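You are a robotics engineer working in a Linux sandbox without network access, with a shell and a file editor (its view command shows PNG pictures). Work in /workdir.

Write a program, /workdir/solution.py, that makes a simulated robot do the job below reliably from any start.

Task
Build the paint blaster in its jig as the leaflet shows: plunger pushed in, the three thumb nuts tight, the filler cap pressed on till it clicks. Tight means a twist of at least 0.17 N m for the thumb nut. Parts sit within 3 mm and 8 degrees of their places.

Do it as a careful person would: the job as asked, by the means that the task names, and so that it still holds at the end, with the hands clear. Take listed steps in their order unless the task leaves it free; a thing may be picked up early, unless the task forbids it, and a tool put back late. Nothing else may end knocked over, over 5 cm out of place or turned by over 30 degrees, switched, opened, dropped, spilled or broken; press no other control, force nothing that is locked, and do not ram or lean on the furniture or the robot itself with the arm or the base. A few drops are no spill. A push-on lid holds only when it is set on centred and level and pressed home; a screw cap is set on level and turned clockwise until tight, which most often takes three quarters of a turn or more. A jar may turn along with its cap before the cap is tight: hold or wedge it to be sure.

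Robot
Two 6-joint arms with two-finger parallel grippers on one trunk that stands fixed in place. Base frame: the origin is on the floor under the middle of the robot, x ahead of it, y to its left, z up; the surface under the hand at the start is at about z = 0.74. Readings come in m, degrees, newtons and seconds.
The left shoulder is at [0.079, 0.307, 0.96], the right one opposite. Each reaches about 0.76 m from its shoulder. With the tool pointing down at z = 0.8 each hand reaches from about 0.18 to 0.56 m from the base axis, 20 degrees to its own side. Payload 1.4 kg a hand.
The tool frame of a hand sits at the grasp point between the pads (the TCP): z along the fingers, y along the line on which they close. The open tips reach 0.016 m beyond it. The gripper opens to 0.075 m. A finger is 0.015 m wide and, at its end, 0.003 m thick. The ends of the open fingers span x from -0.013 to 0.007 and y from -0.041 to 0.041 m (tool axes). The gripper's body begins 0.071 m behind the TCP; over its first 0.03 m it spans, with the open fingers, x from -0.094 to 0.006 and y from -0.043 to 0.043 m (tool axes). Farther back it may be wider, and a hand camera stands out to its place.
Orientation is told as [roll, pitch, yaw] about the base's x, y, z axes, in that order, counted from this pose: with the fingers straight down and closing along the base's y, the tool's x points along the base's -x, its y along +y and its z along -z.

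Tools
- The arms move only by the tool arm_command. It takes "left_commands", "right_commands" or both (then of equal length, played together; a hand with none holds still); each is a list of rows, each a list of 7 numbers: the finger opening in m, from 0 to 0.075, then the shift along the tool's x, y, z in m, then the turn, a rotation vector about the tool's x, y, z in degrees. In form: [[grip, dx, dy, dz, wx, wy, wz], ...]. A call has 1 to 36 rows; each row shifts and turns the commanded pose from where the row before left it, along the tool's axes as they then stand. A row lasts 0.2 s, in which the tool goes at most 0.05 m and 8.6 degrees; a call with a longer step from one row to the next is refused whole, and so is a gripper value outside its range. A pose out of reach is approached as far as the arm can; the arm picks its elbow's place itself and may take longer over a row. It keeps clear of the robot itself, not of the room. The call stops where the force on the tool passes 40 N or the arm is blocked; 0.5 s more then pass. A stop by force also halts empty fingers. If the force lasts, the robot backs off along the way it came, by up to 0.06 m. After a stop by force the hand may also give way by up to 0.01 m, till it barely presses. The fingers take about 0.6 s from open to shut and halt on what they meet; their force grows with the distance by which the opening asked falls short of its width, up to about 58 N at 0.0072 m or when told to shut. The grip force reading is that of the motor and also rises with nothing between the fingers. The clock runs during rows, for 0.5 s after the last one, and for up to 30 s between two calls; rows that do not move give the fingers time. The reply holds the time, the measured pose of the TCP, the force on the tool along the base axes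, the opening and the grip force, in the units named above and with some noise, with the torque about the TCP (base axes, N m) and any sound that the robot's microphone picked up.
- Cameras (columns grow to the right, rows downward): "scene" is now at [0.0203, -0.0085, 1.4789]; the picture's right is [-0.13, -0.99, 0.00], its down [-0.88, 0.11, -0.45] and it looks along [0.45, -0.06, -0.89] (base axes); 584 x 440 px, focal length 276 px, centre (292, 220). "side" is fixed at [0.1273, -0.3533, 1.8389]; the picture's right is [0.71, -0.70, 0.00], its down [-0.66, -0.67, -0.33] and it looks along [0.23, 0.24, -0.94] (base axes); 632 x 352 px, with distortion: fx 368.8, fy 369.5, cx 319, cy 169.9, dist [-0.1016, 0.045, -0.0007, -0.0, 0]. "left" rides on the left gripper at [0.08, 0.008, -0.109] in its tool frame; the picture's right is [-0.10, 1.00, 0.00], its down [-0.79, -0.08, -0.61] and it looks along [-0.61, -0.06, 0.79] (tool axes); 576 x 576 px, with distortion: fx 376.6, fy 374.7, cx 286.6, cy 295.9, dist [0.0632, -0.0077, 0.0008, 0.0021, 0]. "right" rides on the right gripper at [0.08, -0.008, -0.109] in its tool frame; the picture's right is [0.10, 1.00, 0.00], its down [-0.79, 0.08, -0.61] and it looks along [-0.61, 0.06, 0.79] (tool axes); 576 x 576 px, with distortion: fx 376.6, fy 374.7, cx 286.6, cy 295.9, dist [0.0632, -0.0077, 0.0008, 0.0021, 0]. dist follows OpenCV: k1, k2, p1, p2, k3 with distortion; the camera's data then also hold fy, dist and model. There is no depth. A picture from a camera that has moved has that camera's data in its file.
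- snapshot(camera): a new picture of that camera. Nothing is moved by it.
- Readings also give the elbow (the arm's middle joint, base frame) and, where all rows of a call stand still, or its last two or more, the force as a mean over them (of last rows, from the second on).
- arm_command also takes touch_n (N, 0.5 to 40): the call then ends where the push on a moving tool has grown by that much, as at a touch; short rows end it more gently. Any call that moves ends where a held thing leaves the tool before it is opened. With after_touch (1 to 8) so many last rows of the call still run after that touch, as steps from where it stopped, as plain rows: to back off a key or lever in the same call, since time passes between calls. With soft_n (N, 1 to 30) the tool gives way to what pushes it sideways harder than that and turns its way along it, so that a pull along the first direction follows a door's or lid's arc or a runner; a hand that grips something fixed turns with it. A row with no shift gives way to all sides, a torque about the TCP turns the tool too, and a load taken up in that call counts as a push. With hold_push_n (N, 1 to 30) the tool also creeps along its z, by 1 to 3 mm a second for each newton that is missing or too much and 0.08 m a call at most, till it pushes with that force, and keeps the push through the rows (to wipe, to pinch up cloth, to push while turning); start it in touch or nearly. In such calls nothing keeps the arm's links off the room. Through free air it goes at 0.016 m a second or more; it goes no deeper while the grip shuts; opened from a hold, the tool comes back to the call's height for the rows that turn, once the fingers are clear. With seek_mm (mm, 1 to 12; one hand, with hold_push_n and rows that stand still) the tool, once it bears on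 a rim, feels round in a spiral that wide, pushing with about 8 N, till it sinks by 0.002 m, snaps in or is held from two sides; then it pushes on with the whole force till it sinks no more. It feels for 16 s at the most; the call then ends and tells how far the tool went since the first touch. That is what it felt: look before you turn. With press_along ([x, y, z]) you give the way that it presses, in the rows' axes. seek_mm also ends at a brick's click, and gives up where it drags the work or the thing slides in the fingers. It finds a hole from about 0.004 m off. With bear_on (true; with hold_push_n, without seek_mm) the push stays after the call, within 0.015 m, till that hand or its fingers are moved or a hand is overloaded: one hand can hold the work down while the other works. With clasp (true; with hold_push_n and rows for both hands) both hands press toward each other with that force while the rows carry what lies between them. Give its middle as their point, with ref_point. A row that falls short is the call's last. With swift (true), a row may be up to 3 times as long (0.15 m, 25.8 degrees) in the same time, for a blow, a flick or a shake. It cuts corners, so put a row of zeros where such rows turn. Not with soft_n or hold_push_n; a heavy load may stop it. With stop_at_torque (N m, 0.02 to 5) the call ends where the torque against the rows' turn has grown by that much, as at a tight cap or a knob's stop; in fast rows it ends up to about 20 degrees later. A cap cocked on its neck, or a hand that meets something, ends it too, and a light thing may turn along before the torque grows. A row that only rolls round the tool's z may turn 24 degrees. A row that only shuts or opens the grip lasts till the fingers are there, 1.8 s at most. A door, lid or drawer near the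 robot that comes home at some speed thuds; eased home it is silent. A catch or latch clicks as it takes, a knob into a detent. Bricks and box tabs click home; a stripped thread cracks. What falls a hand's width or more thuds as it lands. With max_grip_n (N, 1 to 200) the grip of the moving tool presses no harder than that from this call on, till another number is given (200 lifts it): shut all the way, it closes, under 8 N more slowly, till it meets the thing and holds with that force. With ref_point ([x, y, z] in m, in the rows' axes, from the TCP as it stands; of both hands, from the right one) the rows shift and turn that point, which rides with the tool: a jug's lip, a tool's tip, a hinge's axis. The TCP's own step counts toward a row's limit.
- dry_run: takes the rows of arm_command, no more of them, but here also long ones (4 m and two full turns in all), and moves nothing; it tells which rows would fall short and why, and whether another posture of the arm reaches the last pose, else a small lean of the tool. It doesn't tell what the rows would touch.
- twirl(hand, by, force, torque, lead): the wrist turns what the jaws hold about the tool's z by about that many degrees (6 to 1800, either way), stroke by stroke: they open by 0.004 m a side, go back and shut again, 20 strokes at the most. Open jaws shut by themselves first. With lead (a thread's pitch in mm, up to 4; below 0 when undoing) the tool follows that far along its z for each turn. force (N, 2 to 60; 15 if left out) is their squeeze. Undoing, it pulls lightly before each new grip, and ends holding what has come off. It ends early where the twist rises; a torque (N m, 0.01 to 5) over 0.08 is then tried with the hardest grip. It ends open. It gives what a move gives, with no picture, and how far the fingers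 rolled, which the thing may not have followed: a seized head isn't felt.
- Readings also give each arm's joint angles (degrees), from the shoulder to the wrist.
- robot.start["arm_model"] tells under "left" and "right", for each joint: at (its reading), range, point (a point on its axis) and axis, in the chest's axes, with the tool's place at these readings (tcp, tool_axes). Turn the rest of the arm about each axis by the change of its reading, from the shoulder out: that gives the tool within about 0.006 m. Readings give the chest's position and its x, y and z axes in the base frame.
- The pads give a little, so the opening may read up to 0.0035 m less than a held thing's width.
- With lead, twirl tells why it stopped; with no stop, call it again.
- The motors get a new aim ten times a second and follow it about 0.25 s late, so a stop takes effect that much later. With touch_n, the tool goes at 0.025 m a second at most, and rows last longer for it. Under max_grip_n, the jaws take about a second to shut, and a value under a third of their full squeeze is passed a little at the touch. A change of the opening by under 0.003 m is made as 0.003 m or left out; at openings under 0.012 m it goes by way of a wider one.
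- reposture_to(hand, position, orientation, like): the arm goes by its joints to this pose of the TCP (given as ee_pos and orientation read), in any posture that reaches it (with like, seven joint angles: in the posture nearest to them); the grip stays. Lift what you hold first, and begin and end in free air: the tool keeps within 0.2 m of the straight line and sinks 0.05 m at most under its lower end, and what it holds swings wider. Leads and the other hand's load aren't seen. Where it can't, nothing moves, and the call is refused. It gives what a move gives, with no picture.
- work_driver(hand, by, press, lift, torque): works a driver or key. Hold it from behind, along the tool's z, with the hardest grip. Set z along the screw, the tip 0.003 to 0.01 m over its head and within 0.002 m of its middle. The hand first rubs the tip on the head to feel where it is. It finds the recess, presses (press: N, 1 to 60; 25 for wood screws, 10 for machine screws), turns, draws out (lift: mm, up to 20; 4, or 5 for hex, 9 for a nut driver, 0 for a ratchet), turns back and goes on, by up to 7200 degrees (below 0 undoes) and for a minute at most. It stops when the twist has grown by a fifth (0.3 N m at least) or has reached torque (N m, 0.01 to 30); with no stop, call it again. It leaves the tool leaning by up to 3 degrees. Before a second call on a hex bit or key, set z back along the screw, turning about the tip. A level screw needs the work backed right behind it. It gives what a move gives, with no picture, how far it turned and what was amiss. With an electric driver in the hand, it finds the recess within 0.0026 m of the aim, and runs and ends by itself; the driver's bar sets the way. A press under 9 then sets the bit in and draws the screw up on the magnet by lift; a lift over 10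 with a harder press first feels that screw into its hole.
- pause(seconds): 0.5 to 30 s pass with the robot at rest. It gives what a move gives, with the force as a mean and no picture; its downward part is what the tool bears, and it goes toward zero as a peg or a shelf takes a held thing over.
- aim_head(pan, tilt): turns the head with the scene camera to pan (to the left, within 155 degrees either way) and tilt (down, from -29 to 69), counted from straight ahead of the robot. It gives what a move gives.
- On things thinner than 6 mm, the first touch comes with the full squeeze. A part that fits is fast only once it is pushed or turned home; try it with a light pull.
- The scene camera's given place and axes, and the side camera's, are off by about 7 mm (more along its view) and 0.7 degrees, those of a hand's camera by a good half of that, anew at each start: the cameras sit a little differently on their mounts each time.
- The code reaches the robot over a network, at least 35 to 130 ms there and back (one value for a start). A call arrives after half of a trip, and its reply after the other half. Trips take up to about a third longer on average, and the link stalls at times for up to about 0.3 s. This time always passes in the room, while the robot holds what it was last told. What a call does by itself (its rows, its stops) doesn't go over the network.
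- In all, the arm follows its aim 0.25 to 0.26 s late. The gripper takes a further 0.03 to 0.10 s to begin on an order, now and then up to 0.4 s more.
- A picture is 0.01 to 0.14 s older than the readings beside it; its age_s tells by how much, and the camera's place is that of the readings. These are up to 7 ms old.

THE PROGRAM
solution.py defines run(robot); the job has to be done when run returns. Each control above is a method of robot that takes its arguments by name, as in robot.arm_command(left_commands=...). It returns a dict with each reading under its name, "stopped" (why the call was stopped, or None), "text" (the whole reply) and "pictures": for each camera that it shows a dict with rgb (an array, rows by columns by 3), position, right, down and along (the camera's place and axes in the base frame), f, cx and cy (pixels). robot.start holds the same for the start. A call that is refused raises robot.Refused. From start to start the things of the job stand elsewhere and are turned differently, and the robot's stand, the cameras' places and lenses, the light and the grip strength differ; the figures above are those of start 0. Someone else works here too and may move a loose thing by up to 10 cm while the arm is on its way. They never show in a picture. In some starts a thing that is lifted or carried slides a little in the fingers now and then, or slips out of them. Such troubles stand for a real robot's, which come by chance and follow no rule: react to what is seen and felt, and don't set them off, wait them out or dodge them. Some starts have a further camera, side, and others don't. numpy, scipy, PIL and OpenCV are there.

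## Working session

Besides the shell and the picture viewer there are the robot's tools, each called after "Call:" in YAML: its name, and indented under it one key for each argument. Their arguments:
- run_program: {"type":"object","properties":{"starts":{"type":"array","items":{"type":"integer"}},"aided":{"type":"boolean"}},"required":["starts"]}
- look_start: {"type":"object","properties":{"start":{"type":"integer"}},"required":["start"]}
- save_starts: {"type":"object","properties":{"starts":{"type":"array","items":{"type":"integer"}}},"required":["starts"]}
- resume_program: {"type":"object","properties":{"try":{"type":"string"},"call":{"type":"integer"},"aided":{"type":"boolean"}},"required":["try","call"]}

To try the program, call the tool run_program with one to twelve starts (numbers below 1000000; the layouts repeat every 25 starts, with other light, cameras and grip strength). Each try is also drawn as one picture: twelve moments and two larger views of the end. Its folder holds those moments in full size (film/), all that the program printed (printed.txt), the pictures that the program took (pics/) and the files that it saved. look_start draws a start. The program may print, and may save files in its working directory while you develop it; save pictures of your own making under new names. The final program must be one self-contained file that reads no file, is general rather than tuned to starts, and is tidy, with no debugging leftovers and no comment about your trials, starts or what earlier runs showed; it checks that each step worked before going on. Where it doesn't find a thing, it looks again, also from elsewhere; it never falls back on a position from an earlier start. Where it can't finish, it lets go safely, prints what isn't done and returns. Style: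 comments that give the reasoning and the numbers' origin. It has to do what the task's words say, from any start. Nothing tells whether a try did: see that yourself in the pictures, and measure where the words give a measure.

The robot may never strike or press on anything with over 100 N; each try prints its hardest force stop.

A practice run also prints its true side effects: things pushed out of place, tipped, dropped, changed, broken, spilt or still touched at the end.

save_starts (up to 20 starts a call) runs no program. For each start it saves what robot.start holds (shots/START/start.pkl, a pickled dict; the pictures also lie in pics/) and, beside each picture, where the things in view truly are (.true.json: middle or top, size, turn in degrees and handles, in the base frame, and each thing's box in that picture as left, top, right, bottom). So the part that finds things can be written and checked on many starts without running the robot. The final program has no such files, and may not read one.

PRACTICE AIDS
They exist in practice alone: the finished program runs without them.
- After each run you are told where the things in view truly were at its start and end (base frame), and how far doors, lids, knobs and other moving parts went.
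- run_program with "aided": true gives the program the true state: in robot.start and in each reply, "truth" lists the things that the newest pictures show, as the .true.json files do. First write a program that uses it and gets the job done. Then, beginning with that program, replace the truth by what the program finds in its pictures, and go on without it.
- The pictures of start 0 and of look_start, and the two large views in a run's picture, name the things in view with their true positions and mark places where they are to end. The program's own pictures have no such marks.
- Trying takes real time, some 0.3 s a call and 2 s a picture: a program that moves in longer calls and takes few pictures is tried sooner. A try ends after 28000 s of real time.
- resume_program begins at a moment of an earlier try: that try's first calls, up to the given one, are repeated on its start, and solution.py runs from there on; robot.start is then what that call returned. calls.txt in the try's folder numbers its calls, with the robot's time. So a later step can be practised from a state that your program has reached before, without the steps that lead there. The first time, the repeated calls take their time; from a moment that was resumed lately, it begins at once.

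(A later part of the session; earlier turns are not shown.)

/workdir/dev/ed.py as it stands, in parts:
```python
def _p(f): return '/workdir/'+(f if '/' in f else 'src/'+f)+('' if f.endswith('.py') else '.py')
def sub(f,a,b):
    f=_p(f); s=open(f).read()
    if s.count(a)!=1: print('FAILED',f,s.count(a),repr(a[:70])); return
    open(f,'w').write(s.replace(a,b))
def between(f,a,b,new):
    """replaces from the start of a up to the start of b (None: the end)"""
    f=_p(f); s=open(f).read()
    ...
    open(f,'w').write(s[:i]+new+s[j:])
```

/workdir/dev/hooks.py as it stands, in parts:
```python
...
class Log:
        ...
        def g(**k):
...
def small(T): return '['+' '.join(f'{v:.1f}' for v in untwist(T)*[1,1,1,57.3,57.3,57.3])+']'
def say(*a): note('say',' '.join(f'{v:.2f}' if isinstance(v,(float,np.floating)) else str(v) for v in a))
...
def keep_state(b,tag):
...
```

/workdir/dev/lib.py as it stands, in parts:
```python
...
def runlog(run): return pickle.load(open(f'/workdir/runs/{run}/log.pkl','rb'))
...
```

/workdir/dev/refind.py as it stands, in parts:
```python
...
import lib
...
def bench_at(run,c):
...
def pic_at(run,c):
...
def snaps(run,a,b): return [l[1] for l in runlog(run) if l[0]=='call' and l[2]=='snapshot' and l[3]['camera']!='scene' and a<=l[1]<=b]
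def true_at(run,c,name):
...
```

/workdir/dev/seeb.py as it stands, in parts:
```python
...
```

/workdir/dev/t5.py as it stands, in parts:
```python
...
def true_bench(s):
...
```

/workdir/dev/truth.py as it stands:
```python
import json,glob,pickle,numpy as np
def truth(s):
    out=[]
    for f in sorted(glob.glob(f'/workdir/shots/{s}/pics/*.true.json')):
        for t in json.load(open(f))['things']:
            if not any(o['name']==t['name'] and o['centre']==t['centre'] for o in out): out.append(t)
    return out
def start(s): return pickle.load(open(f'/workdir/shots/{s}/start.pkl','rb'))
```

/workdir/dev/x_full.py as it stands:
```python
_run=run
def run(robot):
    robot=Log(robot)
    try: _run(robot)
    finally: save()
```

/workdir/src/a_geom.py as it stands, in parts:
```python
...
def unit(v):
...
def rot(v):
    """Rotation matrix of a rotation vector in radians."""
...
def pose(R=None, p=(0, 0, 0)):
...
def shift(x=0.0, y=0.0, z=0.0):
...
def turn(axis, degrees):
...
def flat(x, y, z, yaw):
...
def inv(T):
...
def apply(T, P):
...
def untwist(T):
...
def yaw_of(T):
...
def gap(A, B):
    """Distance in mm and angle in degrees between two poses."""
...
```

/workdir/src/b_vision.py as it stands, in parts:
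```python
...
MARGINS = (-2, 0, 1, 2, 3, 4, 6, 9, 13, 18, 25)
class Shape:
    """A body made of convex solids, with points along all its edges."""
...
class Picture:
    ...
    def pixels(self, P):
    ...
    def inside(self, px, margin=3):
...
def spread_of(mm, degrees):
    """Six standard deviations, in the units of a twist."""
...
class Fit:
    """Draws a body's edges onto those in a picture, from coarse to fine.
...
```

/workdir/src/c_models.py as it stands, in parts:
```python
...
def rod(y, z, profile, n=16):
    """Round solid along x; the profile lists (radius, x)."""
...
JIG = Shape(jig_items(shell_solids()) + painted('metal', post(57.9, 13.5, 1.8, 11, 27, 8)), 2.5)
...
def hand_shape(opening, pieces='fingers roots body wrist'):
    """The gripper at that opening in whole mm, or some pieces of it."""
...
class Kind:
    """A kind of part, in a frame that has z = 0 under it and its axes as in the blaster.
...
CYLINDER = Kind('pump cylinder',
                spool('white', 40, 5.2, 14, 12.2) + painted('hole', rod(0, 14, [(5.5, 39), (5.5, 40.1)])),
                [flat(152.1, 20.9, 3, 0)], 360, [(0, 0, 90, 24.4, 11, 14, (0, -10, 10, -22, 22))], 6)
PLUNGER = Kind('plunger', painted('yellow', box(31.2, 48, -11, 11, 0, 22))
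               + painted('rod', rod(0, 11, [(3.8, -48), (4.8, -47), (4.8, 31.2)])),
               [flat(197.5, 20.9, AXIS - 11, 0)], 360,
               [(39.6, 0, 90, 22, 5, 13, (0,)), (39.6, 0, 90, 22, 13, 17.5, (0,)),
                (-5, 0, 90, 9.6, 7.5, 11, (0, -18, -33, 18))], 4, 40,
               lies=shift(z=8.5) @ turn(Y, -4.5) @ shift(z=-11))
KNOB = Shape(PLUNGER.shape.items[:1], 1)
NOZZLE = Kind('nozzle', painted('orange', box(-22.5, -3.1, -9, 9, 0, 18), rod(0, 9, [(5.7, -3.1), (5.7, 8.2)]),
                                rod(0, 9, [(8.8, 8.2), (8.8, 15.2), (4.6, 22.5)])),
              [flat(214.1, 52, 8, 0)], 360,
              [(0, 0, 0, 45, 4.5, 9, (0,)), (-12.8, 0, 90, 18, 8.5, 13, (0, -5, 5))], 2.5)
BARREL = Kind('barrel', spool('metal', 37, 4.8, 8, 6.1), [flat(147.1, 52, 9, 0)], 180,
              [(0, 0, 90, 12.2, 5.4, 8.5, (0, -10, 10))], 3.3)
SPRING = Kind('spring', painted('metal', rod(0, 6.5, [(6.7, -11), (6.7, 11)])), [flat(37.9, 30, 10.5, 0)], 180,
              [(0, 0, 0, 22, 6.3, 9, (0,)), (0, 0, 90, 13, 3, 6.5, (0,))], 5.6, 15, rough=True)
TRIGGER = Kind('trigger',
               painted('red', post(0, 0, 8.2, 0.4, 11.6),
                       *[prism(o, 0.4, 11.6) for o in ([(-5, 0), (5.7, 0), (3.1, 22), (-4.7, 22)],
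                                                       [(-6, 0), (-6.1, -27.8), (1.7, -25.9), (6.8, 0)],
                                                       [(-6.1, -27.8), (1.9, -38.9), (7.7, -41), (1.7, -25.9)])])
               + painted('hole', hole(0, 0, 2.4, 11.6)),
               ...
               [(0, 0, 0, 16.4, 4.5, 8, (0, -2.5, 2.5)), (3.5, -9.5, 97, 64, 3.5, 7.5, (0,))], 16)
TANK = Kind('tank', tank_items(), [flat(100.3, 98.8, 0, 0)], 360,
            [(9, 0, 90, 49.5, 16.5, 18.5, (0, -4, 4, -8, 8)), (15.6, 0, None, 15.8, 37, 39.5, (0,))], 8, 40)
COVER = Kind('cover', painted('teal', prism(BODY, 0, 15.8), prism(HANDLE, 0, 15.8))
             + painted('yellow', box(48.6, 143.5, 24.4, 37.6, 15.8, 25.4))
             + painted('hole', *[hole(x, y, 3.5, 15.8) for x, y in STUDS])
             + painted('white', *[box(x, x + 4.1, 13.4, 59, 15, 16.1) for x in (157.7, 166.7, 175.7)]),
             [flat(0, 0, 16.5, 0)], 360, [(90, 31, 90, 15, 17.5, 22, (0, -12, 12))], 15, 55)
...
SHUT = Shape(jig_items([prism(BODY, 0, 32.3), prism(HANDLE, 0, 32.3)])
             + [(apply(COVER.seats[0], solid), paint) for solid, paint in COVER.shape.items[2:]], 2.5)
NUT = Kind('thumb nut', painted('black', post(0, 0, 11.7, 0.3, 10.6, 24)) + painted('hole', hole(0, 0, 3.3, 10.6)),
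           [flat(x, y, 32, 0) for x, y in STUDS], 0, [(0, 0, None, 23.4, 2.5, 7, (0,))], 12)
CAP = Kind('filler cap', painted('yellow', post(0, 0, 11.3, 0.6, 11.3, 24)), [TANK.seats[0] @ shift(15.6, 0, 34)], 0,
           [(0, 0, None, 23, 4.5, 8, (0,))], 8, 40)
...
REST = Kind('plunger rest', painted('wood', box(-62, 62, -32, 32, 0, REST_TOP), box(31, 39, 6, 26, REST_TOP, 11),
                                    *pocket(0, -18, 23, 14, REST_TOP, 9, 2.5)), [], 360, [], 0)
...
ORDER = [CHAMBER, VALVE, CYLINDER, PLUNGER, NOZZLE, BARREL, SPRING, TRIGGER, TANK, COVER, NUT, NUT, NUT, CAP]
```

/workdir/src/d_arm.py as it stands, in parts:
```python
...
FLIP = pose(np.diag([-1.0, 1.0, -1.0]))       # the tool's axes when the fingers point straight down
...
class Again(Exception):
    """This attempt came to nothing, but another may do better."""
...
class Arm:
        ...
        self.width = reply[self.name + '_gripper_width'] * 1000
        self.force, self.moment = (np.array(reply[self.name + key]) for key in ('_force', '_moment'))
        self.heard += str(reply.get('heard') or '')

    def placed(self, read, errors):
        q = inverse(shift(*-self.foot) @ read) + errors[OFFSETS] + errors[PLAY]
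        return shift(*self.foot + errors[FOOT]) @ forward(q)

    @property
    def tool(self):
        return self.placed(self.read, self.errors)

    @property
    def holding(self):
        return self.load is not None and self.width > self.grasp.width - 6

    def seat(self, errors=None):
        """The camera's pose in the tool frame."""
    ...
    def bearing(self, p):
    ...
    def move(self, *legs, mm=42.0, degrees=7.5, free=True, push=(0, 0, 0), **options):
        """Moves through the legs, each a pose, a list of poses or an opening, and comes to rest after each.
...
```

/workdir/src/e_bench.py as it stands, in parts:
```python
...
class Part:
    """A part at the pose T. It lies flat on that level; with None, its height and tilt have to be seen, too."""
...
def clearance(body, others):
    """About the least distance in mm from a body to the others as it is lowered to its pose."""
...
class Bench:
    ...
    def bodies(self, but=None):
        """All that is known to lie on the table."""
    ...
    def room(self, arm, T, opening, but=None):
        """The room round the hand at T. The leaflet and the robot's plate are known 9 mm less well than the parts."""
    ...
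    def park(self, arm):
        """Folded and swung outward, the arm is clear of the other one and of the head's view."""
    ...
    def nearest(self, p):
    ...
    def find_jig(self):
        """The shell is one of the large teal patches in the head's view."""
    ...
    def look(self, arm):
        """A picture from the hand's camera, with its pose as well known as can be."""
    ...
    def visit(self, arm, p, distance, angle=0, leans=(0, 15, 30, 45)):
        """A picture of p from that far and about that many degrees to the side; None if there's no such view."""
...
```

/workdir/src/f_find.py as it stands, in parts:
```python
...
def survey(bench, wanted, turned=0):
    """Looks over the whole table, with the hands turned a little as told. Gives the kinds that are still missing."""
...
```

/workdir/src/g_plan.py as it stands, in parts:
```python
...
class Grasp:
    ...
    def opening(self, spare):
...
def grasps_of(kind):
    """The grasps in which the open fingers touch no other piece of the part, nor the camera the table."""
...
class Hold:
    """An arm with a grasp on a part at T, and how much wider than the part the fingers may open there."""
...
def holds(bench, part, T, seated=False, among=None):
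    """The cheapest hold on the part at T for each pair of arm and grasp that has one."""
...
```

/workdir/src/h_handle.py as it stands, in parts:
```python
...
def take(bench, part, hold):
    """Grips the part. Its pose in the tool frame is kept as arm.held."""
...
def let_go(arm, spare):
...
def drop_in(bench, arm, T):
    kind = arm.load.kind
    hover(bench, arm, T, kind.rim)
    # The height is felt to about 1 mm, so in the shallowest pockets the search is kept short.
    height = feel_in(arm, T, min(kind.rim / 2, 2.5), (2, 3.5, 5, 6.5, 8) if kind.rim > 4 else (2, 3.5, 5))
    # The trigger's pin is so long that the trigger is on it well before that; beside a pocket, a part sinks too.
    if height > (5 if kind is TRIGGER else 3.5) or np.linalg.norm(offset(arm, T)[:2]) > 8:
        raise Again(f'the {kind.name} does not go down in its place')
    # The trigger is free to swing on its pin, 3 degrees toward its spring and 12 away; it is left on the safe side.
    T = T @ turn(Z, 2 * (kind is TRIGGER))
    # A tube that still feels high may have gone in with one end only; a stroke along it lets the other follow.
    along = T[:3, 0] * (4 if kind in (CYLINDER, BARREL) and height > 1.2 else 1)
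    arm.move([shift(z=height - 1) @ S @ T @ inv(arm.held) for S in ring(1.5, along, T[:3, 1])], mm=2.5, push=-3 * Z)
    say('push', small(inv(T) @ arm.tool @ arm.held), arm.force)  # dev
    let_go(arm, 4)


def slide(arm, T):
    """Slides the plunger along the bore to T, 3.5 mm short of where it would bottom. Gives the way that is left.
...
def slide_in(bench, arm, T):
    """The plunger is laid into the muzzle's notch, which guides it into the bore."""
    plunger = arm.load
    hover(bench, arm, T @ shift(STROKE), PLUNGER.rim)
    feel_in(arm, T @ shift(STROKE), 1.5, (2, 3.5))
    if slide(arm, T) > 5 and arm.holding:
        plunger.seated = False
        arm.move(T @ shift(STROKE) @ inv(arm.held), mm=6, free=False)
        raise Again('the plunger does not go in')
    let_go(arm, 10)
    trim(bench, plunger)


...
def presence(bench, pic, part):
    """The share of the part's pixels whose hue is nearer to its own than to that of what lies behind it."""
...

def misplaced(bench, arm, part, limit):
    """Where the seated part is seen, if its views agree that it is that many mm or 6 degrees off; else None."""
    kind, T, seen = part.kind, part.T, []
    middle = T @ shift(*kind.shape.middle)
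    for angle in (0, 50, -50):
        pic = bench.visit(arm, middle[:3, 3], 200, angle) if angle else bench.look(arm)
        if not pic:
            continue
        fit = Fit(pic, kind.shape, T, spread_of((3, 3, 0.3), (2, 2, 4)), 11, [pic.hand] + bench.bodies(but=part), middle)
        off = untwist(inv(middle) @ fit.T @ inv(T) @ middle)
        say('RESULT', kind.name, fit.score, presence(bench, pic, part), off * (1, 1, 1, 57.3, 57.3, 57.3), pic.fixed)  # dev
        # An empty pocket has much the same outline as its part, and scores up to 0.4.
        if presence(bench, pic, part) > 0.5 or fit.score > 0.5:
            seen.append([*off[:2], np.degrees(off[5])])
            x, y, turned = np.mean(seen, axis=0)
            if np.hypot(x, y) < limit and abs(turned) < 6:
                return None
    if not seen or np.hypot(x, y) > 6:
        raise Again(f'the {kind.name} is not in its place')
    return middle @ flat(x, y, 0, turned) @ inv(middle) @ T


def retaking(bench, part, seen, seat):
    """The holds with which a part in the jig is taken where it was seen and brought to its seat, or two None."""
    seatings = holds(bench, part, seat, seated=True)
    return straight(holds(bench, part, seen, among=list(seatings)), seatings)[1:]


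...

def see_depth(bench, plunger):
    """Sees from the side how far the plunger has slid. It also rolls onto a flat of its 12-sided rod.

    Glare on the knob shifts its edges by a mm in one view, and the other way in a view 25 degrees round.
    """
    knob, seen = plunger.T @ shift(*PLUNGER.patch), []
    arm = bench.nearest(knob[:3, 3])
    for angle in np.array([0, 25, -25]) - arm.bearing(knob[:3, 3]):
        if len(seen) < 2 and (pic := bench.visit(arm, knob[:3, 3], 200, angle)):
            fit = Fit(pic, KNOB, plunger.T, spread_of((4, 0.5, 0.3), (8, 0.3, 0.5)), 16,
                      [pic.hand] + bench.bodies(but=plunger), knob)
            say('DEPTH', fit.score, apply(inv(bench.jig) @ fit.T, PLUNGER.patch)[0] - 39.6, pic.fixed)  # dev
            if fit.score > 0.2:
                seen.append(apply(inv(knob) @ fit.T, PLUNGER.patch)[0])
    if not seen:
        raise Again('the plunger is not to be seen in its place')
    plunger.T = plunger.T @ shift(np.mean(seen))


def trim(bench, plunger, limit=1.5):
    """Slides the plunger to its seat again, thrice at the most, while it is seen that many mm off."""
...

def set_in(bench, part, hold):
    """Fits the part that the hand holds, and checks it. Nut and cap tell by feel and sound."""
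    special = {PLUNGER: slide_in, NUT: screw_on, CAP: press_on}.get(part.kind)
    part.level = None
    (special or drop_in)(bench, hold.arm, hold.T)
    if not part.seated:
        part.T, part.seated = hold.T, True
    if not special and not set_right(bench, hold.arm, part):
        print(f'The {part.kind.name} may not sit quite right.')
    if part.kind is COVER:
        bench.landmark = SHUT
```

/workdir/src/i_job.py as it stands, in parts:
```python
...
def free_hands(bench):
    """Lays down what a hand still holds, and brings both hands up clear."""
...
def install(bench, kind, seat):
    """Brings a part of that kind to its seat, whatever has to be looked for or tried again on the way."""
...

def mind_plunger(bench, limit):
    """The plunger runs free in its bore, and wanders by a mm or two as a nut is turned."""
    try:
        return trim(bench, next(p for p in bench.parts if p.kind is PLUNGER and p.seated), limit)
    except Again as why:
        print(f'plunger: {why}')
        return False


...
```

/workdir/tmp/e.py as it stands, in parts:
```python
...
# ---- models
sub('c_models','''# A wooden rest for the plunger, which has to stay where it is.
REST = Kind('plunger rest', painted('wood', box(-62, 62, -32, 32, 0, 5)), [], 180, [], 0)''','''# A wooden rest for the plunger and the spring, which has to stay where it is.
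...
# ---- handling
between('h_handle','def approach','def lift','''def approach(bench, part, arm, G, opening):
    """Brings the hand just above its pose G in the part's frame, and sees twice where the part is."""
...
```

View /workdir/tmp/a.png

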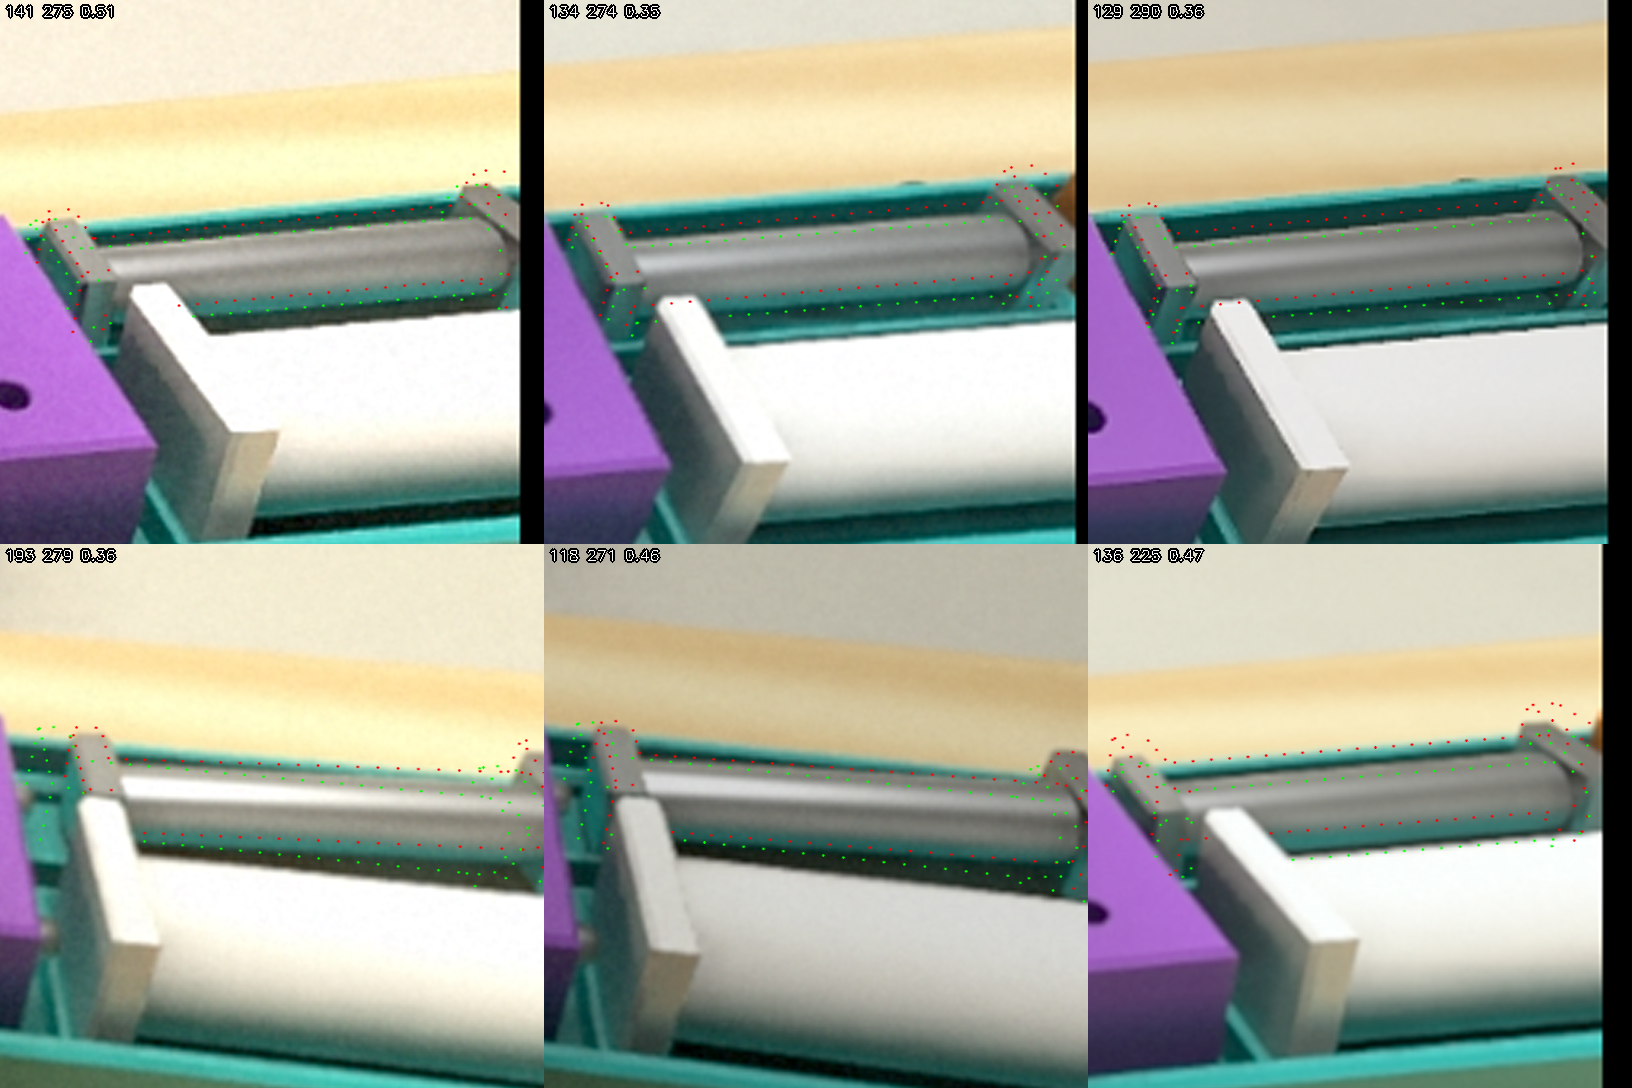

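```bash
cd /workdir/dev; cat > side.py <<'E'
from seeb import *
PLACE={CYLINDER:('pump cylinder',152.1),BARREL:('barrel',147.3),NOZZLE:('nozzle',214.3)}
for kind,(name,x0) in PLACE.items():
  out=[]
  FL=Shape(kind.shape.items[1:3],1) if kind is not NOZZLE else kind.shape
  for run in sorted(glob.glob('/workdir/runs/02[7-9]*')+glob.glob('/workdir/runs/030*')):
    run=run.split('/')[-1]; L=runlog(run)
    says=[(l[1],l[3]) for l in L if l[0]=='note' and l[2]=='say']
    end=min([c for c,s in says if s.startswith('PLAN cover') and s.endswith('True')]+[9999])
    cs=[c for c,s in says if s.startswith('RESULT '+kind.name)]
    st=[l for l in L if l[2]=='state' and cs and l[1]>=cs[-1]]
    if not st: continue
    jig=st[0][4]['jig']; mid=apply(jig@kind.seats[0],kind.shape.middle)
    fixed={l[3] for l in L if l[2]=='fit' and l[4]=='jig' and l[8]>0.4 and l[10]>800}; n=0
    for c in snaps(run,cs[-1]+1,end):
        if c not in fixed or n>=2: continue
        cam=[l for l in L if l[2]=='fit' and l[3]==c][-1][5]; d=apply(inv(jig),cam[:3,3])-apply(inv(jig),mid); P=apply(inv(cam),mid)
        if abs(unit(d)[0])>0.55 or np.linalg.norm(d)>260 or abs(P[0]/P[2])>0.55 or not -0.1<P[1]/P[2]*np.sign(1)<2 and False: continue
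        b=bench_at(run,max(c,st[0][1]+1)); part=[q for q in b.parts if q.kind is kind and q.seated][0]
        try: pic=pic_at(run,c)
        except Exception: continue
        if not pic.inside(pic.pixels(apply(part.T,kind.shape.verts))).all(): continue
        others=[pic.hand]+[q.body for q in b.parts if q.seated and q is not part]+[(JIG,b.jig)]
        r=[]
        for sh in (kind.shape,FL):
            f=Fit(pic,sh,part.T,spread_of((4,0.5,0.3),(0.3,0.3,0.5)),16,others,part.T@shift(*kind.shape.middle))
            r+=[(apply(inv(jig)@f.T,kind.shape.middle)-apply(inv(jig)@part.T,kind.shape.middle))[0],f.score]
        if f.clear<0.7: continue
        n+=1
        t=(true_at(run,c,'shell')['centre'][1]-true_at(run,c,name)['centre'][1])*1000+103.5-x0
        out.append((t,*r)); 
        if abs(r[0]-t)>1.5 or abs(r[2]-t)>1.5 or abs(t)>1.5: print(kind.name,run[-3:],c,np.round(out[-1],2),unit(d).round(2))
  A=np.array(out); print(kind.name,len(A),'mean',A.mean(0),'sd',A.std(0),'err sd',(A[:,[1,3]]-A[:,:1]).std(0))
E
timeout 570 python side.py
```

```text
Traceback (most recent call last):
  File "/workdir/dev/side.py", line 7, in <module>
    run=run.split('/')[-1]; L=runlog(run)
                              ~~~~~~^^^^^
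  File "/workdir/dev/lib.py", line 61, in runlog
    def runlog(run): return pickle.load(open(f'/workdir/runs/{run}/log.pkl','rb'))
                                        ~~~~^^^^^^^^^^^^^^^^^^^^^^^^^^^^^^^^^^^^^
FileNotFoundError: [Errno 2] No such file or directory: '/workdir/runs/028_start144/log.pkl'
```

```bash
cd /workdir/dev; sed -i "s#glob.glob('/workdir/runs/02\[7-9\]\*')+glob.glob('/workdir/runs/030\*')#glob.glob('/workdir/runs/02[7-9]*/log.pkl')+glob.glob('/workdir/runs/030*/log.pkl')#; s#run=run.split('/')\[-1\]; L=runlog(run)#run=run.split('/')[-2]; L=runlog(run)#" side.py; timeout 570 python side.py
```

```text
pump cylinder 160 209 [-1.6   0.01  0.58  0.13  0.38] [ 0.39 -0.27  0.88]
pump cylinder 160 211 [-1.6   0.15  0.56  0.29  0.36] [ 0.48 -0.25  0.84]
pump cylinder 169 331 [-0.6  -2.52  0.28 -2.45  0.28] [ 0.36 -0.34  0.87]
pump cylinder 43 mean [-0.48  0.02  0.51  0.09  0.34] sd [0.44 0.58 0.08 0.55 0.04] err sd [0.6  0.57]
barrel 118 271 [2.2  4.02 0.38 3.04 0.28] [-0.37 -0.71  0.6 ]
barrel 118 285 [3.2  4.13 0.36 2.77 0.29] [-0.36 -0.69  0.62]
barrel 139 353 [-0.8   0.84  0.27 -0.33  0.39] [-0.44 -0.68  0.59]
barrel 143 375 [ 2.2  -2.44  0.35 -6.52  0.23] [-0.16 -0.64  0.75]
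barrel 143 539 [ 2.2  -2.6   0.32 -5.03  0.11] [-0.16 -0.64  0.75]
barrel 39 mean [-0.08  0.2   0.4  -0.41  0.38] sd [0.99 1.22 0.08 1.5  0.08] err sd [1.3  1.86]
nozzle 4 mean [-0.8  -0.23  0.63 -0.23  0.63] sd [0.   0.15 0.03 0.15 0.03] err sd [0.15 0.15]
```

```bash
cd /workdir/dev; ./R <<'E'
from ed import *
between('h_handle','def misplaced(','def retaking(','''def from_side(bench, part, shape, pivot, spread):
    """The twist about that point by which a seated part is seen to have moved, looking across the blaster.

    Glare shifts an edge by a mm in one view, and the other way in a view 25 degrees round.
    """
    frame, seen = part.T @ shift(*pivot), []
    arm = bench.nearest(frame[:3, 3])
    for angle in np.array([0, 25, -25]) - arm.bearing(frame[:3, 3]):
        if len(seen) < 2 and (pic := bench.visit(arm, frame[:3, 3], 200, angle)):
            fit = Fit(pic, shape, part.T, spread, 16, [pic.hand] + bench.bodies(but=part), frame)
            say('SIDE', part.kind.name, fit.score, small(inv(frame) @ fit.T @ inv(part.T) @ frame), small(inv(bench.jig @ part.kind.seats[0]) @ part.T), pic.fixed)  # dev
            if fit.score > 0.2:
                seen.append(untwist(inv(frame) @ fit.T @ inv(part.T) @ frame))
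    if not seen:
        raise Again(f'the {part.kind.name} is not to be seen in its place')
    return np.mean(seen, axis=0)


def misplaced(bench, arm, part, limit):
    """Where the seated part is seen, if its views agree that it is that many mm or 6 degrees off; else None."""
    kind, T, seen = part.kind, part.T, []
    middle = T @ shift(*kind.shape.middle)
    for angle in (0, 50, -50):
        pic = bench.visit(arm, middle[:3, 3], 200, angle) if angle else bench.look(arm)
        if not pic:
            continue
        fit = Fit(pic, kind.shape, T, spread_of((3, 3, 0.3), (2, 2, 4)), 11, [pic.hand] + bench.bodies(but=part), middle)
        off = untwist(inv(middle) @ fit.T @ inv(T) @ middle)
        say('RESULT', kind.name, fit.score, presence(bench, pic, part), off * (1, 1, 1, 57.3, 57.3, 57.3), pic.fixed)  # dev
        # An empty pocket has much the same outline as its part, and scores up to 0.4.
        if presence(bench, pic, part) > 0.5 or fit.score > 0.5:
            seen.append([*off[:2], np.degrees(off[5])])
            x, y, turned = np.mean(seen, axis=0)
            if np.hypot(x, y) < limit and abs(turned) < 6:
                break
    if not seen or np.hypot(x, y) > 6:
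        raise Again(f'the {kind.name} is not in its place')
    # The hand that held a tube sees it end on, where one that lies on the rim and nearer looks just the same.
    if kind in TUBES:
        x = from_side(bench, part, kind.shape, kind.shape.middle, spread_of((4, 0.5, 0.3), (0.3, 0.3, 0.5)))[0]
    return None if np.hypot(x, y) < limit and abs(turned) < 6 else middle @ flat(x, y, 0, turned) @ inv(middle) @ T


''')
between('h_handle','def see_depth(','def set_in(','''def trim(bench, part, limit):
    """Slides the plunger or swings the trigger to its seat, thrice at the most, while it is seen that far off.

    The limit is in mm for the one and in degrees for the other.
    """
    seat = bench.jig @ part.kind.seats[0]
    for more in (1, 1.15, 1.3, 1.5):
        if part.kind is PLUNGER:
            # It also rolls onto a flat of its 12-sided rod.
            part.T = part.T @ shift(from_side(bench, part, KNOB, PLUNGER.patch, spread_of((4, 0.5, 0.3), (8, 0.3, 0.5)))[0])
        else:
            part.T = part.T @ pose(rot(Z * from_side(bench, part, BLADE.shape, (0, 0, 0), spread_of(0.3, (0.3, 0.3, 6)))[5]))
        if max(gap(seat, part.T)) < limit * more:
            return True
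        hold = min(holds(bench, part, seat, seated=True).values(), key=lambda h: h.cost + h.grasp.cost, default=None)
        if more == 1.5 or not hold:
            return False
        arm = hold.arm
        say('REDO', part.kind.name, arm.name, hold.grasp.lean)  # dev
        with contextlib.suppress(Again):
            take(bench, part, Hold(arm, hold.grasp, part.T, 10))
            if part.kind is PLUNGER:
                slide(arm, seat)
            else:
                arm.move(seat @ inv(arm.held), mm=3, degrees=3, free=False)
        part.seated = True
        let_go(arm, max(hold.grasp.opening(8) - arm.width, 3))


''')
sub('h_handle','    trim(bench, plunger)\n','    trim(bench, plunger, 1.5)\n')
sub('h_handle','if kind in (CYLINDER, BARREL) and height > 1.2','if kind in TUBES and height > 1.2')
sub('h_handle','''    if part.kind is COVER:
        bench.landmark = SHUT''','''    if part.kind is COVER:
        bench.landmark, bench.fitted(TRIGGER).kind = SHUT, BLADE''')
sub('e_bench','''    @property
    def furniture(self):''','''    def fitted(self, kind):
        return next(p for p in self.parts if p.kind is kind and p.seated)

    @property
    def furniture(self):''')
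sub('c_models','''SPRING = Kind(''','''TUBES = CYLINDER, BARREL
SPRING = Kind(''')
sub('c_models','''TANK = Kind(''','''# Under the cover, the trigger can be held by the end of its blade alone.
BLADE = Kind('trigger', TRIGGER.shape.items, TRIGGER.seats, 360, [(1.8, -34.5, 29, 6.5, 2, 6, (0,))], 0, 10)
TANK = Kind(''')
between('i_job','def mind_plunger(','def run(','''def mind(bench, kind, limit):
    """Plunger and trigger stay free to move, and wander a little as the shell is jogged. Gives whether it sits right."""
    try:
        return trim(bench, bench.fitted(kind), limit)
    except Again as why:
        print(f'{kind.name}: {why}')
        return False


''')
between('i_job','def run(',None,'''def run(robot):
    bench = Bench(robot)
    steps = [(kind, kind.seats[ORDER[:i].count(kind)]) for i, kind in enumerate(ORDER)]
    astray = [BLADE, PLUNGER]
    try:
        for arm in bench.arms:
            bench.park(arm)
        bench.find_jig()
        survey(bench, ORDER)
        while steps:
            keep_state(bench, 14 - len(steps))  # dev
            kind, seat = steps[0]
            install(bench, kind, bench.jig @ seat)
            steps.pop(0)
            if kind in (COVER, NUT):
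                mind(bench, PLUNGER, 1.5)
        # Of the 8 degrees and 3 mm that are allowed, these leave twice what the pictures may err by.
        astray = [kind for kind, limit in ((BLADE, TRIGGER_LIMIT), (PLUNGER, 1.8)) if not mind(bench, kind, limit)]
    except (Again, Failed, robot.Refused) as why:
        print(f'Stopped: {why}')
    try:
        free_hands(bench)
        for arm in bench.arms:
            bench.park(arm)
    except (Again, robot.Refused) as why:
        print(f'The hands could not be drawn back: {why}')
    if steps:
        print('Not fitted: ' + ', '.join(kind.name for kind, _ in steps))
    elif astray:
        print('All parts are fitted, but these may not sit right: ' + ', '.join(kind.name for kind in astray))
    else:
        print('The blaster is built.')
''')
E
echo "TRIGGER_LIMIT=1.2" >> x_full.py
./R <<'E'
from t5 import *
print(len(grasps_of(BLADE)),[(g.lean) for g in grasps_of(BLADE)])
for s in range(0,25):
    b=true_bench(s); b.parts=[p for p in b.parts if p.kind is REST]
    for i,k in enumerate(ORDER):
        p=Part(k,b.jig@k.seats[ORDER[:i].count(k)],None); p.seated=True; b.parts.append(p)
    t=b.fitted(TRIGGER); t.kind=BLADE
    H=holds(b,t,t.T,True); h=min(H.values(),key=lambda h:h.cost+h.grasp.cost,default=None)
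    print(s,len(H),h and (h.arm.name,h.grasp.lean,round(h.cost,2),round(yaw_of(h.T@h.grasp.T@FLIP)),[round(b.room(h.arm,h.T@turn(Z,a)@h.grasp.T,h.grasp.opening(10),t),1) for a in (0,-6,-10)]))
E
```

```text
6 [0, 10, 20, 35, 41, 46]
0 9 ('left', 0, np.float64(0.06), -151, [4, 1, -2])
1 9 ('left', 0, np.float64(0.0), -151, [4, 1, -2])
2 7 ('left', 0, np.float64(0.97), -151, [4, 1, -2])
3 6 ('left', 35, np.float64(0.6), 29, [4, 0, -2])
4 7 ('left', 0, np.float64(1.11), -151, [4, 1, -2])
5 8 ('left', 0, np.float64(0.38), -151, [4, 1, -2])
6 8 ('left', 0, np.float64(0.38), -151, [4, 1, -2])
7 8 ('left', 0, np.float64(0.38), -151, [4, 1, -2])
8 7 ('left', 0, np.float64(1.11), -151, [4, 1, -2])
9 9 ('left', 0, np.float64(0.0), -151, [4, 1, -2])
10 7 ('left', 0, np.float64(1.31), -151, [4, 1, -2])
11 7 ('left', 0, np.float64(1.11), -151, [4, 1, -2])
12 6 ('left', 35, np.float64(0.6), 29, [4, 0, -2])
13 7 ('left', 0, np.float64(1.31), -151, [4, 1, -2])
14 6 ('left', 35, np.float64(0.6), 29, [4, 0, -2])
15 8 ('left', 0, np.float64(0.39), -151, [4, 1, -2])
16 7 ('left', 0, np.float64(0.97), -151, [4, 1, -2])
17 6 ('left', 35, np.float64(0.6), 29, [4, 0, -2])
18 7 ('left', 0, np.float64(0.98), -151, [4, 1, -2])
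19 6 ('left', 35, np.float64(0.6), 29, [4, 0, -2])
20 6 ('left', 35, np.float64(0.6), 29, [4, 0, -2])
21 6 ('left', 35, np.float64(0.6), 29, [4, 0, -2])
22 6 ('left', 35, np.float64(0.6), 29, [4, 0, -2])
23 8 ('left', 0, np.float64(0.38), -151, [4, 1, -2])
24 8 ('left', 0, np.float64(0.38), -151, [4, 1, -2])
```

```bash
cd /workdir/dev; ./R <<'E'
from t5 import *
b=true_bench(0); b.parts=[]
for i,k in enumerate(ORDER):
    p=Part(k,b.jig@k.seats[ORDER[:i].count(k)],None); p.seated=True; b.parts.append(p)
t=b.fitted(TRIGGER)
for x,y,d,w in ((1.8,-34.5,29,6.5),(3.5,-38,29,5.5),(3.5,-38,15,6.5),(3.5,-38,0,8),(3.5,-40,0,8),(3.5,-38,-10,9)):
  for tips in (2,6):
    K_=Kind('t',TRIGGER.shape.items,TRIGGER.seats,360,[(x,y,d,w,tips,tips+2.5,(0,))],0,10)
    o=[]
    for g in grasps_of(K_):
        if abs(yaw_of(g.T@FLIP)-90)<60:
            o.append(f"{g.lean}:"+'/'.join(f"{clearance((hand_shape(round(g.opening(8))),t.T@turn(Z,a)@g.T),b.bodies(but=t)):.0f}" for a in (0,-6,-10)))
    print((x,y,d,w,tips),' '.join(o))
print(MARGINS)
E
```

```text
(1.8, -34.5, 29, 6.5, 2) 41:4/3/0 46:6/3/0
(1.8, -34.5, 29, 6.5, 6) 20:3/0/-2 28:4/1/0 35:4/2/0 41:4/3/1 46:6/3/1
(3.5, -38, 29, 5.5, 2) 10:1/-2/-2 20:4/1/-2 28:4/1/0 35:6/4/0 41:6/4/3 46:6/4/3
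(3.5, -38, 29, 5.5, 6) 0:0/-2/-5 10:3/0/-2 20:4/1/0 28:6/3/1 35:6/4/1 41:6/4/3 46:6/4/3
(3.5, -38, 15, 6.5, 2) 
(3.5, -38, 15, 6.5, 6) 28:6/4/3 41:6/4/3 46:9/4/3
(3.5, -38, 0, 8, 2) 
(3.5, -38, 0, 8, 6) 
(3.5, -40, 0, 8, 2) 
(3.5, -40, 0, 8, 6) 41:6/4/2 46:6/4/1
(3.5, -38, -10, 9, 2) 
(3.5, -38, -10, 9, 6) 
(-2, 0, 1, 2, 3, 4, 6, 9, 13, 18, 25)
```

```bash
cd /workdir/dev; ./R <<'E'
from ed import *
between('c_models','# Under the cover, the trigger can','TANK = Kind(','''# On its pin, the trigger is free to swing 3 degrees toward its spring and 12 away, so it is kept on the
# safe side. For that it is taken by the end of its blade, which the cover leaves free.
BLADE = Kind('trigger', TRIGGER.shape.items, [TRIGGER.seats[0] @ turn(Z, 2)], 360, [(3.2, -37, 27, 6, 5, 7.5, (0,))], 0, 10)
''')
sub('h_handle','''    # The trigger is free to swing on its pin, 3 degrees toward its spring and 12 away; it is left on the safe side.
    T = T @ turn(Z, 2 * (kind is TRIGGER))
''','''    if kind is TRIGGER:
        T = bench.jig @ BLADE.seats[0]
''')
sub('h_handle','''        bench.landmark, bench.fitted(TRIGGER).kind = SHUT, BLADE''','''        bench.landmark = SHUT
    if part.kind is TRIGGER:
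        part.kind = BLADE''')
sub('h_handle','''            seen.append([*off[:2], np.degrees(off[5])])
''','''            # A trigger that is merely turned on its pin is put right later.
            seen.append([*off[:2], 0 if kind is TRIGGER else np.degrees(off[5])])
''')
between('h_handle','''        hold = min(holds(bench, part, seat, seated=True)''','def set_in(','''        hold, _ = retaking(bench, part, part.T, seat)
        if more == 1.5 or not hold:
            return False
        arm = hold.arm
        say('REDO', part.kind.name, arm.name, hold.grasp.lean, hold.spare)  # dev
        with contextlib.suppress(Again):
            take(bench, part, hold)
            if part.kind is PLUNGER:
                slide(arm, seat)
            else:
                arm.move(seat @ inv(arm.held), mm=3, degrees=3, free=False)
                part.T = seat
        part.seated = True
        let_go(arm, max(hold.grasp.opening(min(hold.spare, 10)) - arm.width, 3))


''')
sub('i_job','''            if kind in (COVER, NUT):
                mind(bench, PLUNGER, 1.5)
        # Of the 8 degrees and 3 mm that are allowed, these leave twice what the pictures may err by.
        astray = [kind for kind, limit in ((BLADE, TRIGGER_LIMIT), (PLUNGER, 1.8)) if not mind(bench, kind, limit)]
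''','''            if kind is TRIGGER:
                mind(bench, BLADE, LIMITS[0])
            if kind in (COVER, NUT):
                mind(bench, PLUNGER, 1.5)
        # These limits leave 3 of the 8 degrees and 1.2 of the 3 mm for what the pictures may err by.
        astray = [kind for kind, limit in ((BLADE, LIMITS[1]), (PLUNGER, 1.8)) if not mind(bench, kind, limit)]
''')
E
sed -i 's/^TRIGGER_LIMIT=.*/LIMITS=(1.0,2.5)/' x_full.py
./R <<'E'
from t5 import *
print([(g.lean,round(yaw_of(g.T@FLIP))) for g in grasps_of(BLADE)])
seen=set()
for s in range(0,25):
    b=true_bench(s); b.parts=[p for p in b.parts if p.kind is REST]
    key=tuple(b.jig[:2,3].round(-1))
    if key in seen: continue
    seen.add(key); o=[]
    for i,k in enumerate(ORDER):
        p=Part(k,b.jig@k.seats[ORDER[:i].count(k)],None); p.seated=True; b.parts.append(p)
        if k is TRIGGER: p.kind=BLADE
        if k in (TRIGGER,CAP):
            t=b.fitted(BLADE); seat=b.jig@BLADE.seats[0]
            for a in (-7,-12):
                h,e=retaking(b,t,seat@turn(Z,a),seat); o.append(h and f"{h.arm.name[0]}{h.grasp.lean}/{h.spare}/{h.cost:.1f}")
        if k in (PLUNGER,CAP):
            t=b.fitted(PLUNGER)
            for a in (-3,4):
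                h,e=retaking(b,t,t.T@shift(a),t.T); o.append(h and f"P{h.arm.name[0]}{h.grasp.lean}/{h.spare}/{h.cost:.1f}")
    print(s,*o)
E
```

```text
[(0, -63), (0, 117), (10, -63), (10, 117), (20, -63), (20, 117), (28, -63), (28, 117), (35, -63), (35, 117), (41, -63), (41, 117), (46, -63), (46, 117), (-12, -63), (-24, -63)]
0 Pr0/22/0.0 Pr0/22/0.0 r0/14/0.3 r0/9/0.7 l-12/14/0.6 l-12/9/2.0 Pr0/9/0.9 Pr0/9/0.7
1 Pr0/22/0.0 Pr0/22/0.0 l0/14/0.3 l0/9/0.7 l-12/14/0.3 l-12/9/1.2 Pr0/9/0.9 Pr0/9/0.7
2 Pr0/22/0.1 Pr0/22/0.0 l10/14/0.3 l10/9/0.7 l20/9/1.2 l35/9/1.2 Pr0/9/1.0 Pr0/9/0.7
3 Pr20/22/0.0 Pr20/22/0.0 l0/14/0.3 l0/9/0.7 l20/9/1.2 l35/9/1.2 Pr28/9/0.9 Pr20/9/0.7
4 Pr10/22/0.0 Pr10/22/0.0 l0/14/0.3 l0/9/0.7 l20/9/1.2 l35/9/1.2 Pr28/9/0.9 Pr20/9/0.7
5 Pr10/22/0.0 Pr10/22/0.0 l0/14/0.3 l0/9/0.7 l-12/14/0.9 l35/9/1.2 Pr28/9/0.9 Pr20/9/0.7
6 Pr10/22/0.0 Pr10/22/0.0 l0/14/0.3 l0/9/0.7 l-12/14/1.1 l35/9/1.2 Pr0/9/1.1 Pr0/9/0.8
10 Pr10/22/0.0 Pr10/22/0.0 l0/14/0.3 l0/9/0.7 l20/9/1.2 l35/9/1.2 Pr28/9/0.9 Pl20/9/0.7
14 Pr10/22/0.0 Pr10/22/0.0 l0/14/0.3 l0/9/0.7 l20/9/1.2 l35/9/1.2 Pr28/9/0.9 Pr20/9/0.7
17 Pr10/22/0.0 Pr10/22/0.0 l0/14/0.3 l0/9/0.7 l20/9/1.2 l35/9/1.2 Pr28/9/0.9 Pr20/9/0.7
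19 Pr10/22/0.0 Pr10/22/0.0 l0/14/0.3 l0/9/0.7 l20/9/1.2 l35/9/1.2 Pr28/9/0.9 Pl20/9/0.7
```

```bash
cd /workdir/dev; W=170 ./P 030_start149 289 345; python tra.py 030_start149 274 345 tank | head -40
```

```text
289 FOUND [('tank', [613, -74, 761], (0.52), False), ('tank', [613, -74, 761], (0.52), False), ('tank', [614, -74, 761], (0.52), True), ('tank', [614, -74, 761], (0.52), 
289 PLAN tank right 35 15.80 False
291 take tank 22 0.61 [3.9 0.8 -0.3 -0.1 -0.5 -0.6]
293 take tank 0 0.49 [-0.4 1.7 0.1 0.1 -0.5 0.1]
294 at [-0.1 -0.9 -1.4 -0.1 -0.1 0.1]
295 at [0.8 0.1 -1.3 0.2 0.1 -0.1]
296 at [-1.2 0.5 2 -0.1 -0.6 0.1] [ 3.6  1.6 -0.1]
297 width 13.60 15.80
299 held 0.10 [0.5 -0.3 -0.1 -0.2 0 1.5] 0.38 [1.3 0.3 -2.1 -0.4 5.6 18.9] 12.20 False
301 held 0.40 [0.1 0 -0.1 -0.5 0 0.6] 0.40 [0.2 0 -0.1 -0.4 0.6 0.6] 12.20 False
302 >> right joints allow a turn about the tool's z of: [90, -140] stopped in row 2 (right hand): the held thing left the tool; the commanded pose is now the measured one
302 AGAIN tank stopped in row 2 (right hand): the held thing left the tool; the commanded pose is now the measured one
309 FOUND [('tank', [503, -253, 761], (0.55), True)] MISSING []
309 PLAN tank right 20 15.80 True
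311 take tank 22 0.53 [-0.7 0.7 -1.9 0.1 0.2 0.2]
313 take tank 0 0.51 [0 0.4 -2.2 -0.1 0.3 0.1]
314 at [0.9 1.5 -0.1 -0.3 -0.3 0.1]
315 at [0.9 -0.6 3.1 0.1 0 -0] [ 1.9 -0.5 -0.4]
316 width 14.60 15.80
318 held 0.53 [1 0.7 -1.7 -0.2 0 -3.2] 0.55 [-0.4 0.4 -3.2 -0.3 0.5 -3.2] 14.60 True
320 held 0.51 [-0.3 -0.2 -0.4 -0.1 0 -0.1] 0.53 [-0.9 -0.3 -1.3 -0.1 0.6 -0.1] 14.60 True
322 held 0.46 [-0.6 -0.3 -0.3 0 0 0.2] 0.48 [-1.3 -0.4 -1.3 0 0.5 0.2] 14.60 True
322 off [-0.4 0.1 -0.2 -0.1 0.2 -0]
323 down [-0.3 -0.1 5.8 -0.2 -0.2 0] [-4.4 -2.4 -0.9]
324 down [-1.2 -1 -0.1 -0.1 -0.3 0.1] [-4.4 -1.2  1.4]
325 push [0.3 -0.2 -0.8 -0.2 -0.2 -0.1] [-1.3  0.2  3.6]
329 RESULT tank 0.39 0.94 [-0.89 -0.13 -0.68 -0.63 -2.28 -1.11] True
329 PLAN cover left 0 15 False
332 take cover 22 0.68 [-2.5 2.5 -0.5 -0.5 -0.3 -0.1]
334 take cover 0 0.66 [0.2 -0.8 -0.5 -0.5 -0.2 0.2]
335 touched 0.46
336 at [-0.6 1.2 0.7 0 0 -0.2]
337 width 15.30 15
339 held 0.65 [0 1.2 -0.6 -0.3 0 -0] 0.66 [-0.7 1.1 -1.6 -0.4 -0.2 -0.1] 15.30 False
341 held 0.72 [0 -0.2 -0.1 0.1 0 -0] 0.72 [-0.1 -0.2 -0.2 0.1 0 -0] 15.30 False
342 laid [-0.7 3.6 -0.2 0.7 0 0.1] [ 0.2 -0.2  2.2]
345 PLAN cover left 20 15 True
274 snap tank (122.5 186.0 13.0 y49 t0)
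281 arm_ tank (125.5 181.0 13.0 y64 t0)
282 arm_ tank (127.5 177.0 13.0 y79 t0)
296 arm_ tank (127.5 178.0 13.0 y78 t0)
297 arm_ tank (130.5 180.0 13.0 y100 t1)
298 arm_ tank (131.5 177.0 33.0 y99 t4)
300 arm_ tank (316.5 88.0 34.0 y72 t2)
302 arm_ tank (306.5 68.0 13.0 y86 t0)
316 arm_ tank (304.5 70.0 13.0 y83 t0)
317 arm_ tank (304.5 69.0 42.0 y83 t0)
319 arm_ tank (100.5 90.0 53.0 y0 t1)
320 snap tank (100.5 90.0 54.0 y0 t1)
321 arm_ tank (98.5 94.0 32.0 y0 t0)
323 arm_ tank (98.5 94.0 28.0 y0 t1)
324 arm_ tank (99.5 93.0 21.0 y0 t1)
325 arm_ tank (99.5 93.0 21.0 y0 t0)
326 arm_ tank (99.5 94.0 21.0 y0 t0)
327 arm_ tank (99.5 93.0 21.0 y0 t0)
```

```bash
cd /workdir/dev; W=150 ./P 030_start185 0 2000 "AGAIN|PLAN pl|PLAN cov"; W=150 ./P 030_start188 0 2000 "AGAIN|PLAN val"; W=150 ./P 030_start148 0 2000 "AGAIN|PLAN pl|nudge|REDO"
```

```text
133 PLAN plunger left 35 22 True
167 AGAIN plunger the plunger does not go in
182 PLAN plunger left 28 22 True
364 PLAN cover left 0 15 True
390 AGAIN cover the cover does not go down in its place
401 PLAN cover left 0 15 True
73 PLAN valve block right 20 50 True
85 AGAIN valve block stopped in row 5 (right hand): the held thing left the tool; the commanded pose is now the measured one
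92 PLAN valve block right 20 50 True
142 nudge plunger (180, 60, 0) 46.21 36.00
157 PLAN plunger left 10 22 False
172 PLAN plunger right 20 22 True
181 AGAIN plunger the fingers came down on the plunger
189 PLAN plunger right 28 22 True
217 REDO plunger right 0
335 nudge tank (150, 60, 0) 39.63 0.00
434 REDO plunger right 0
```

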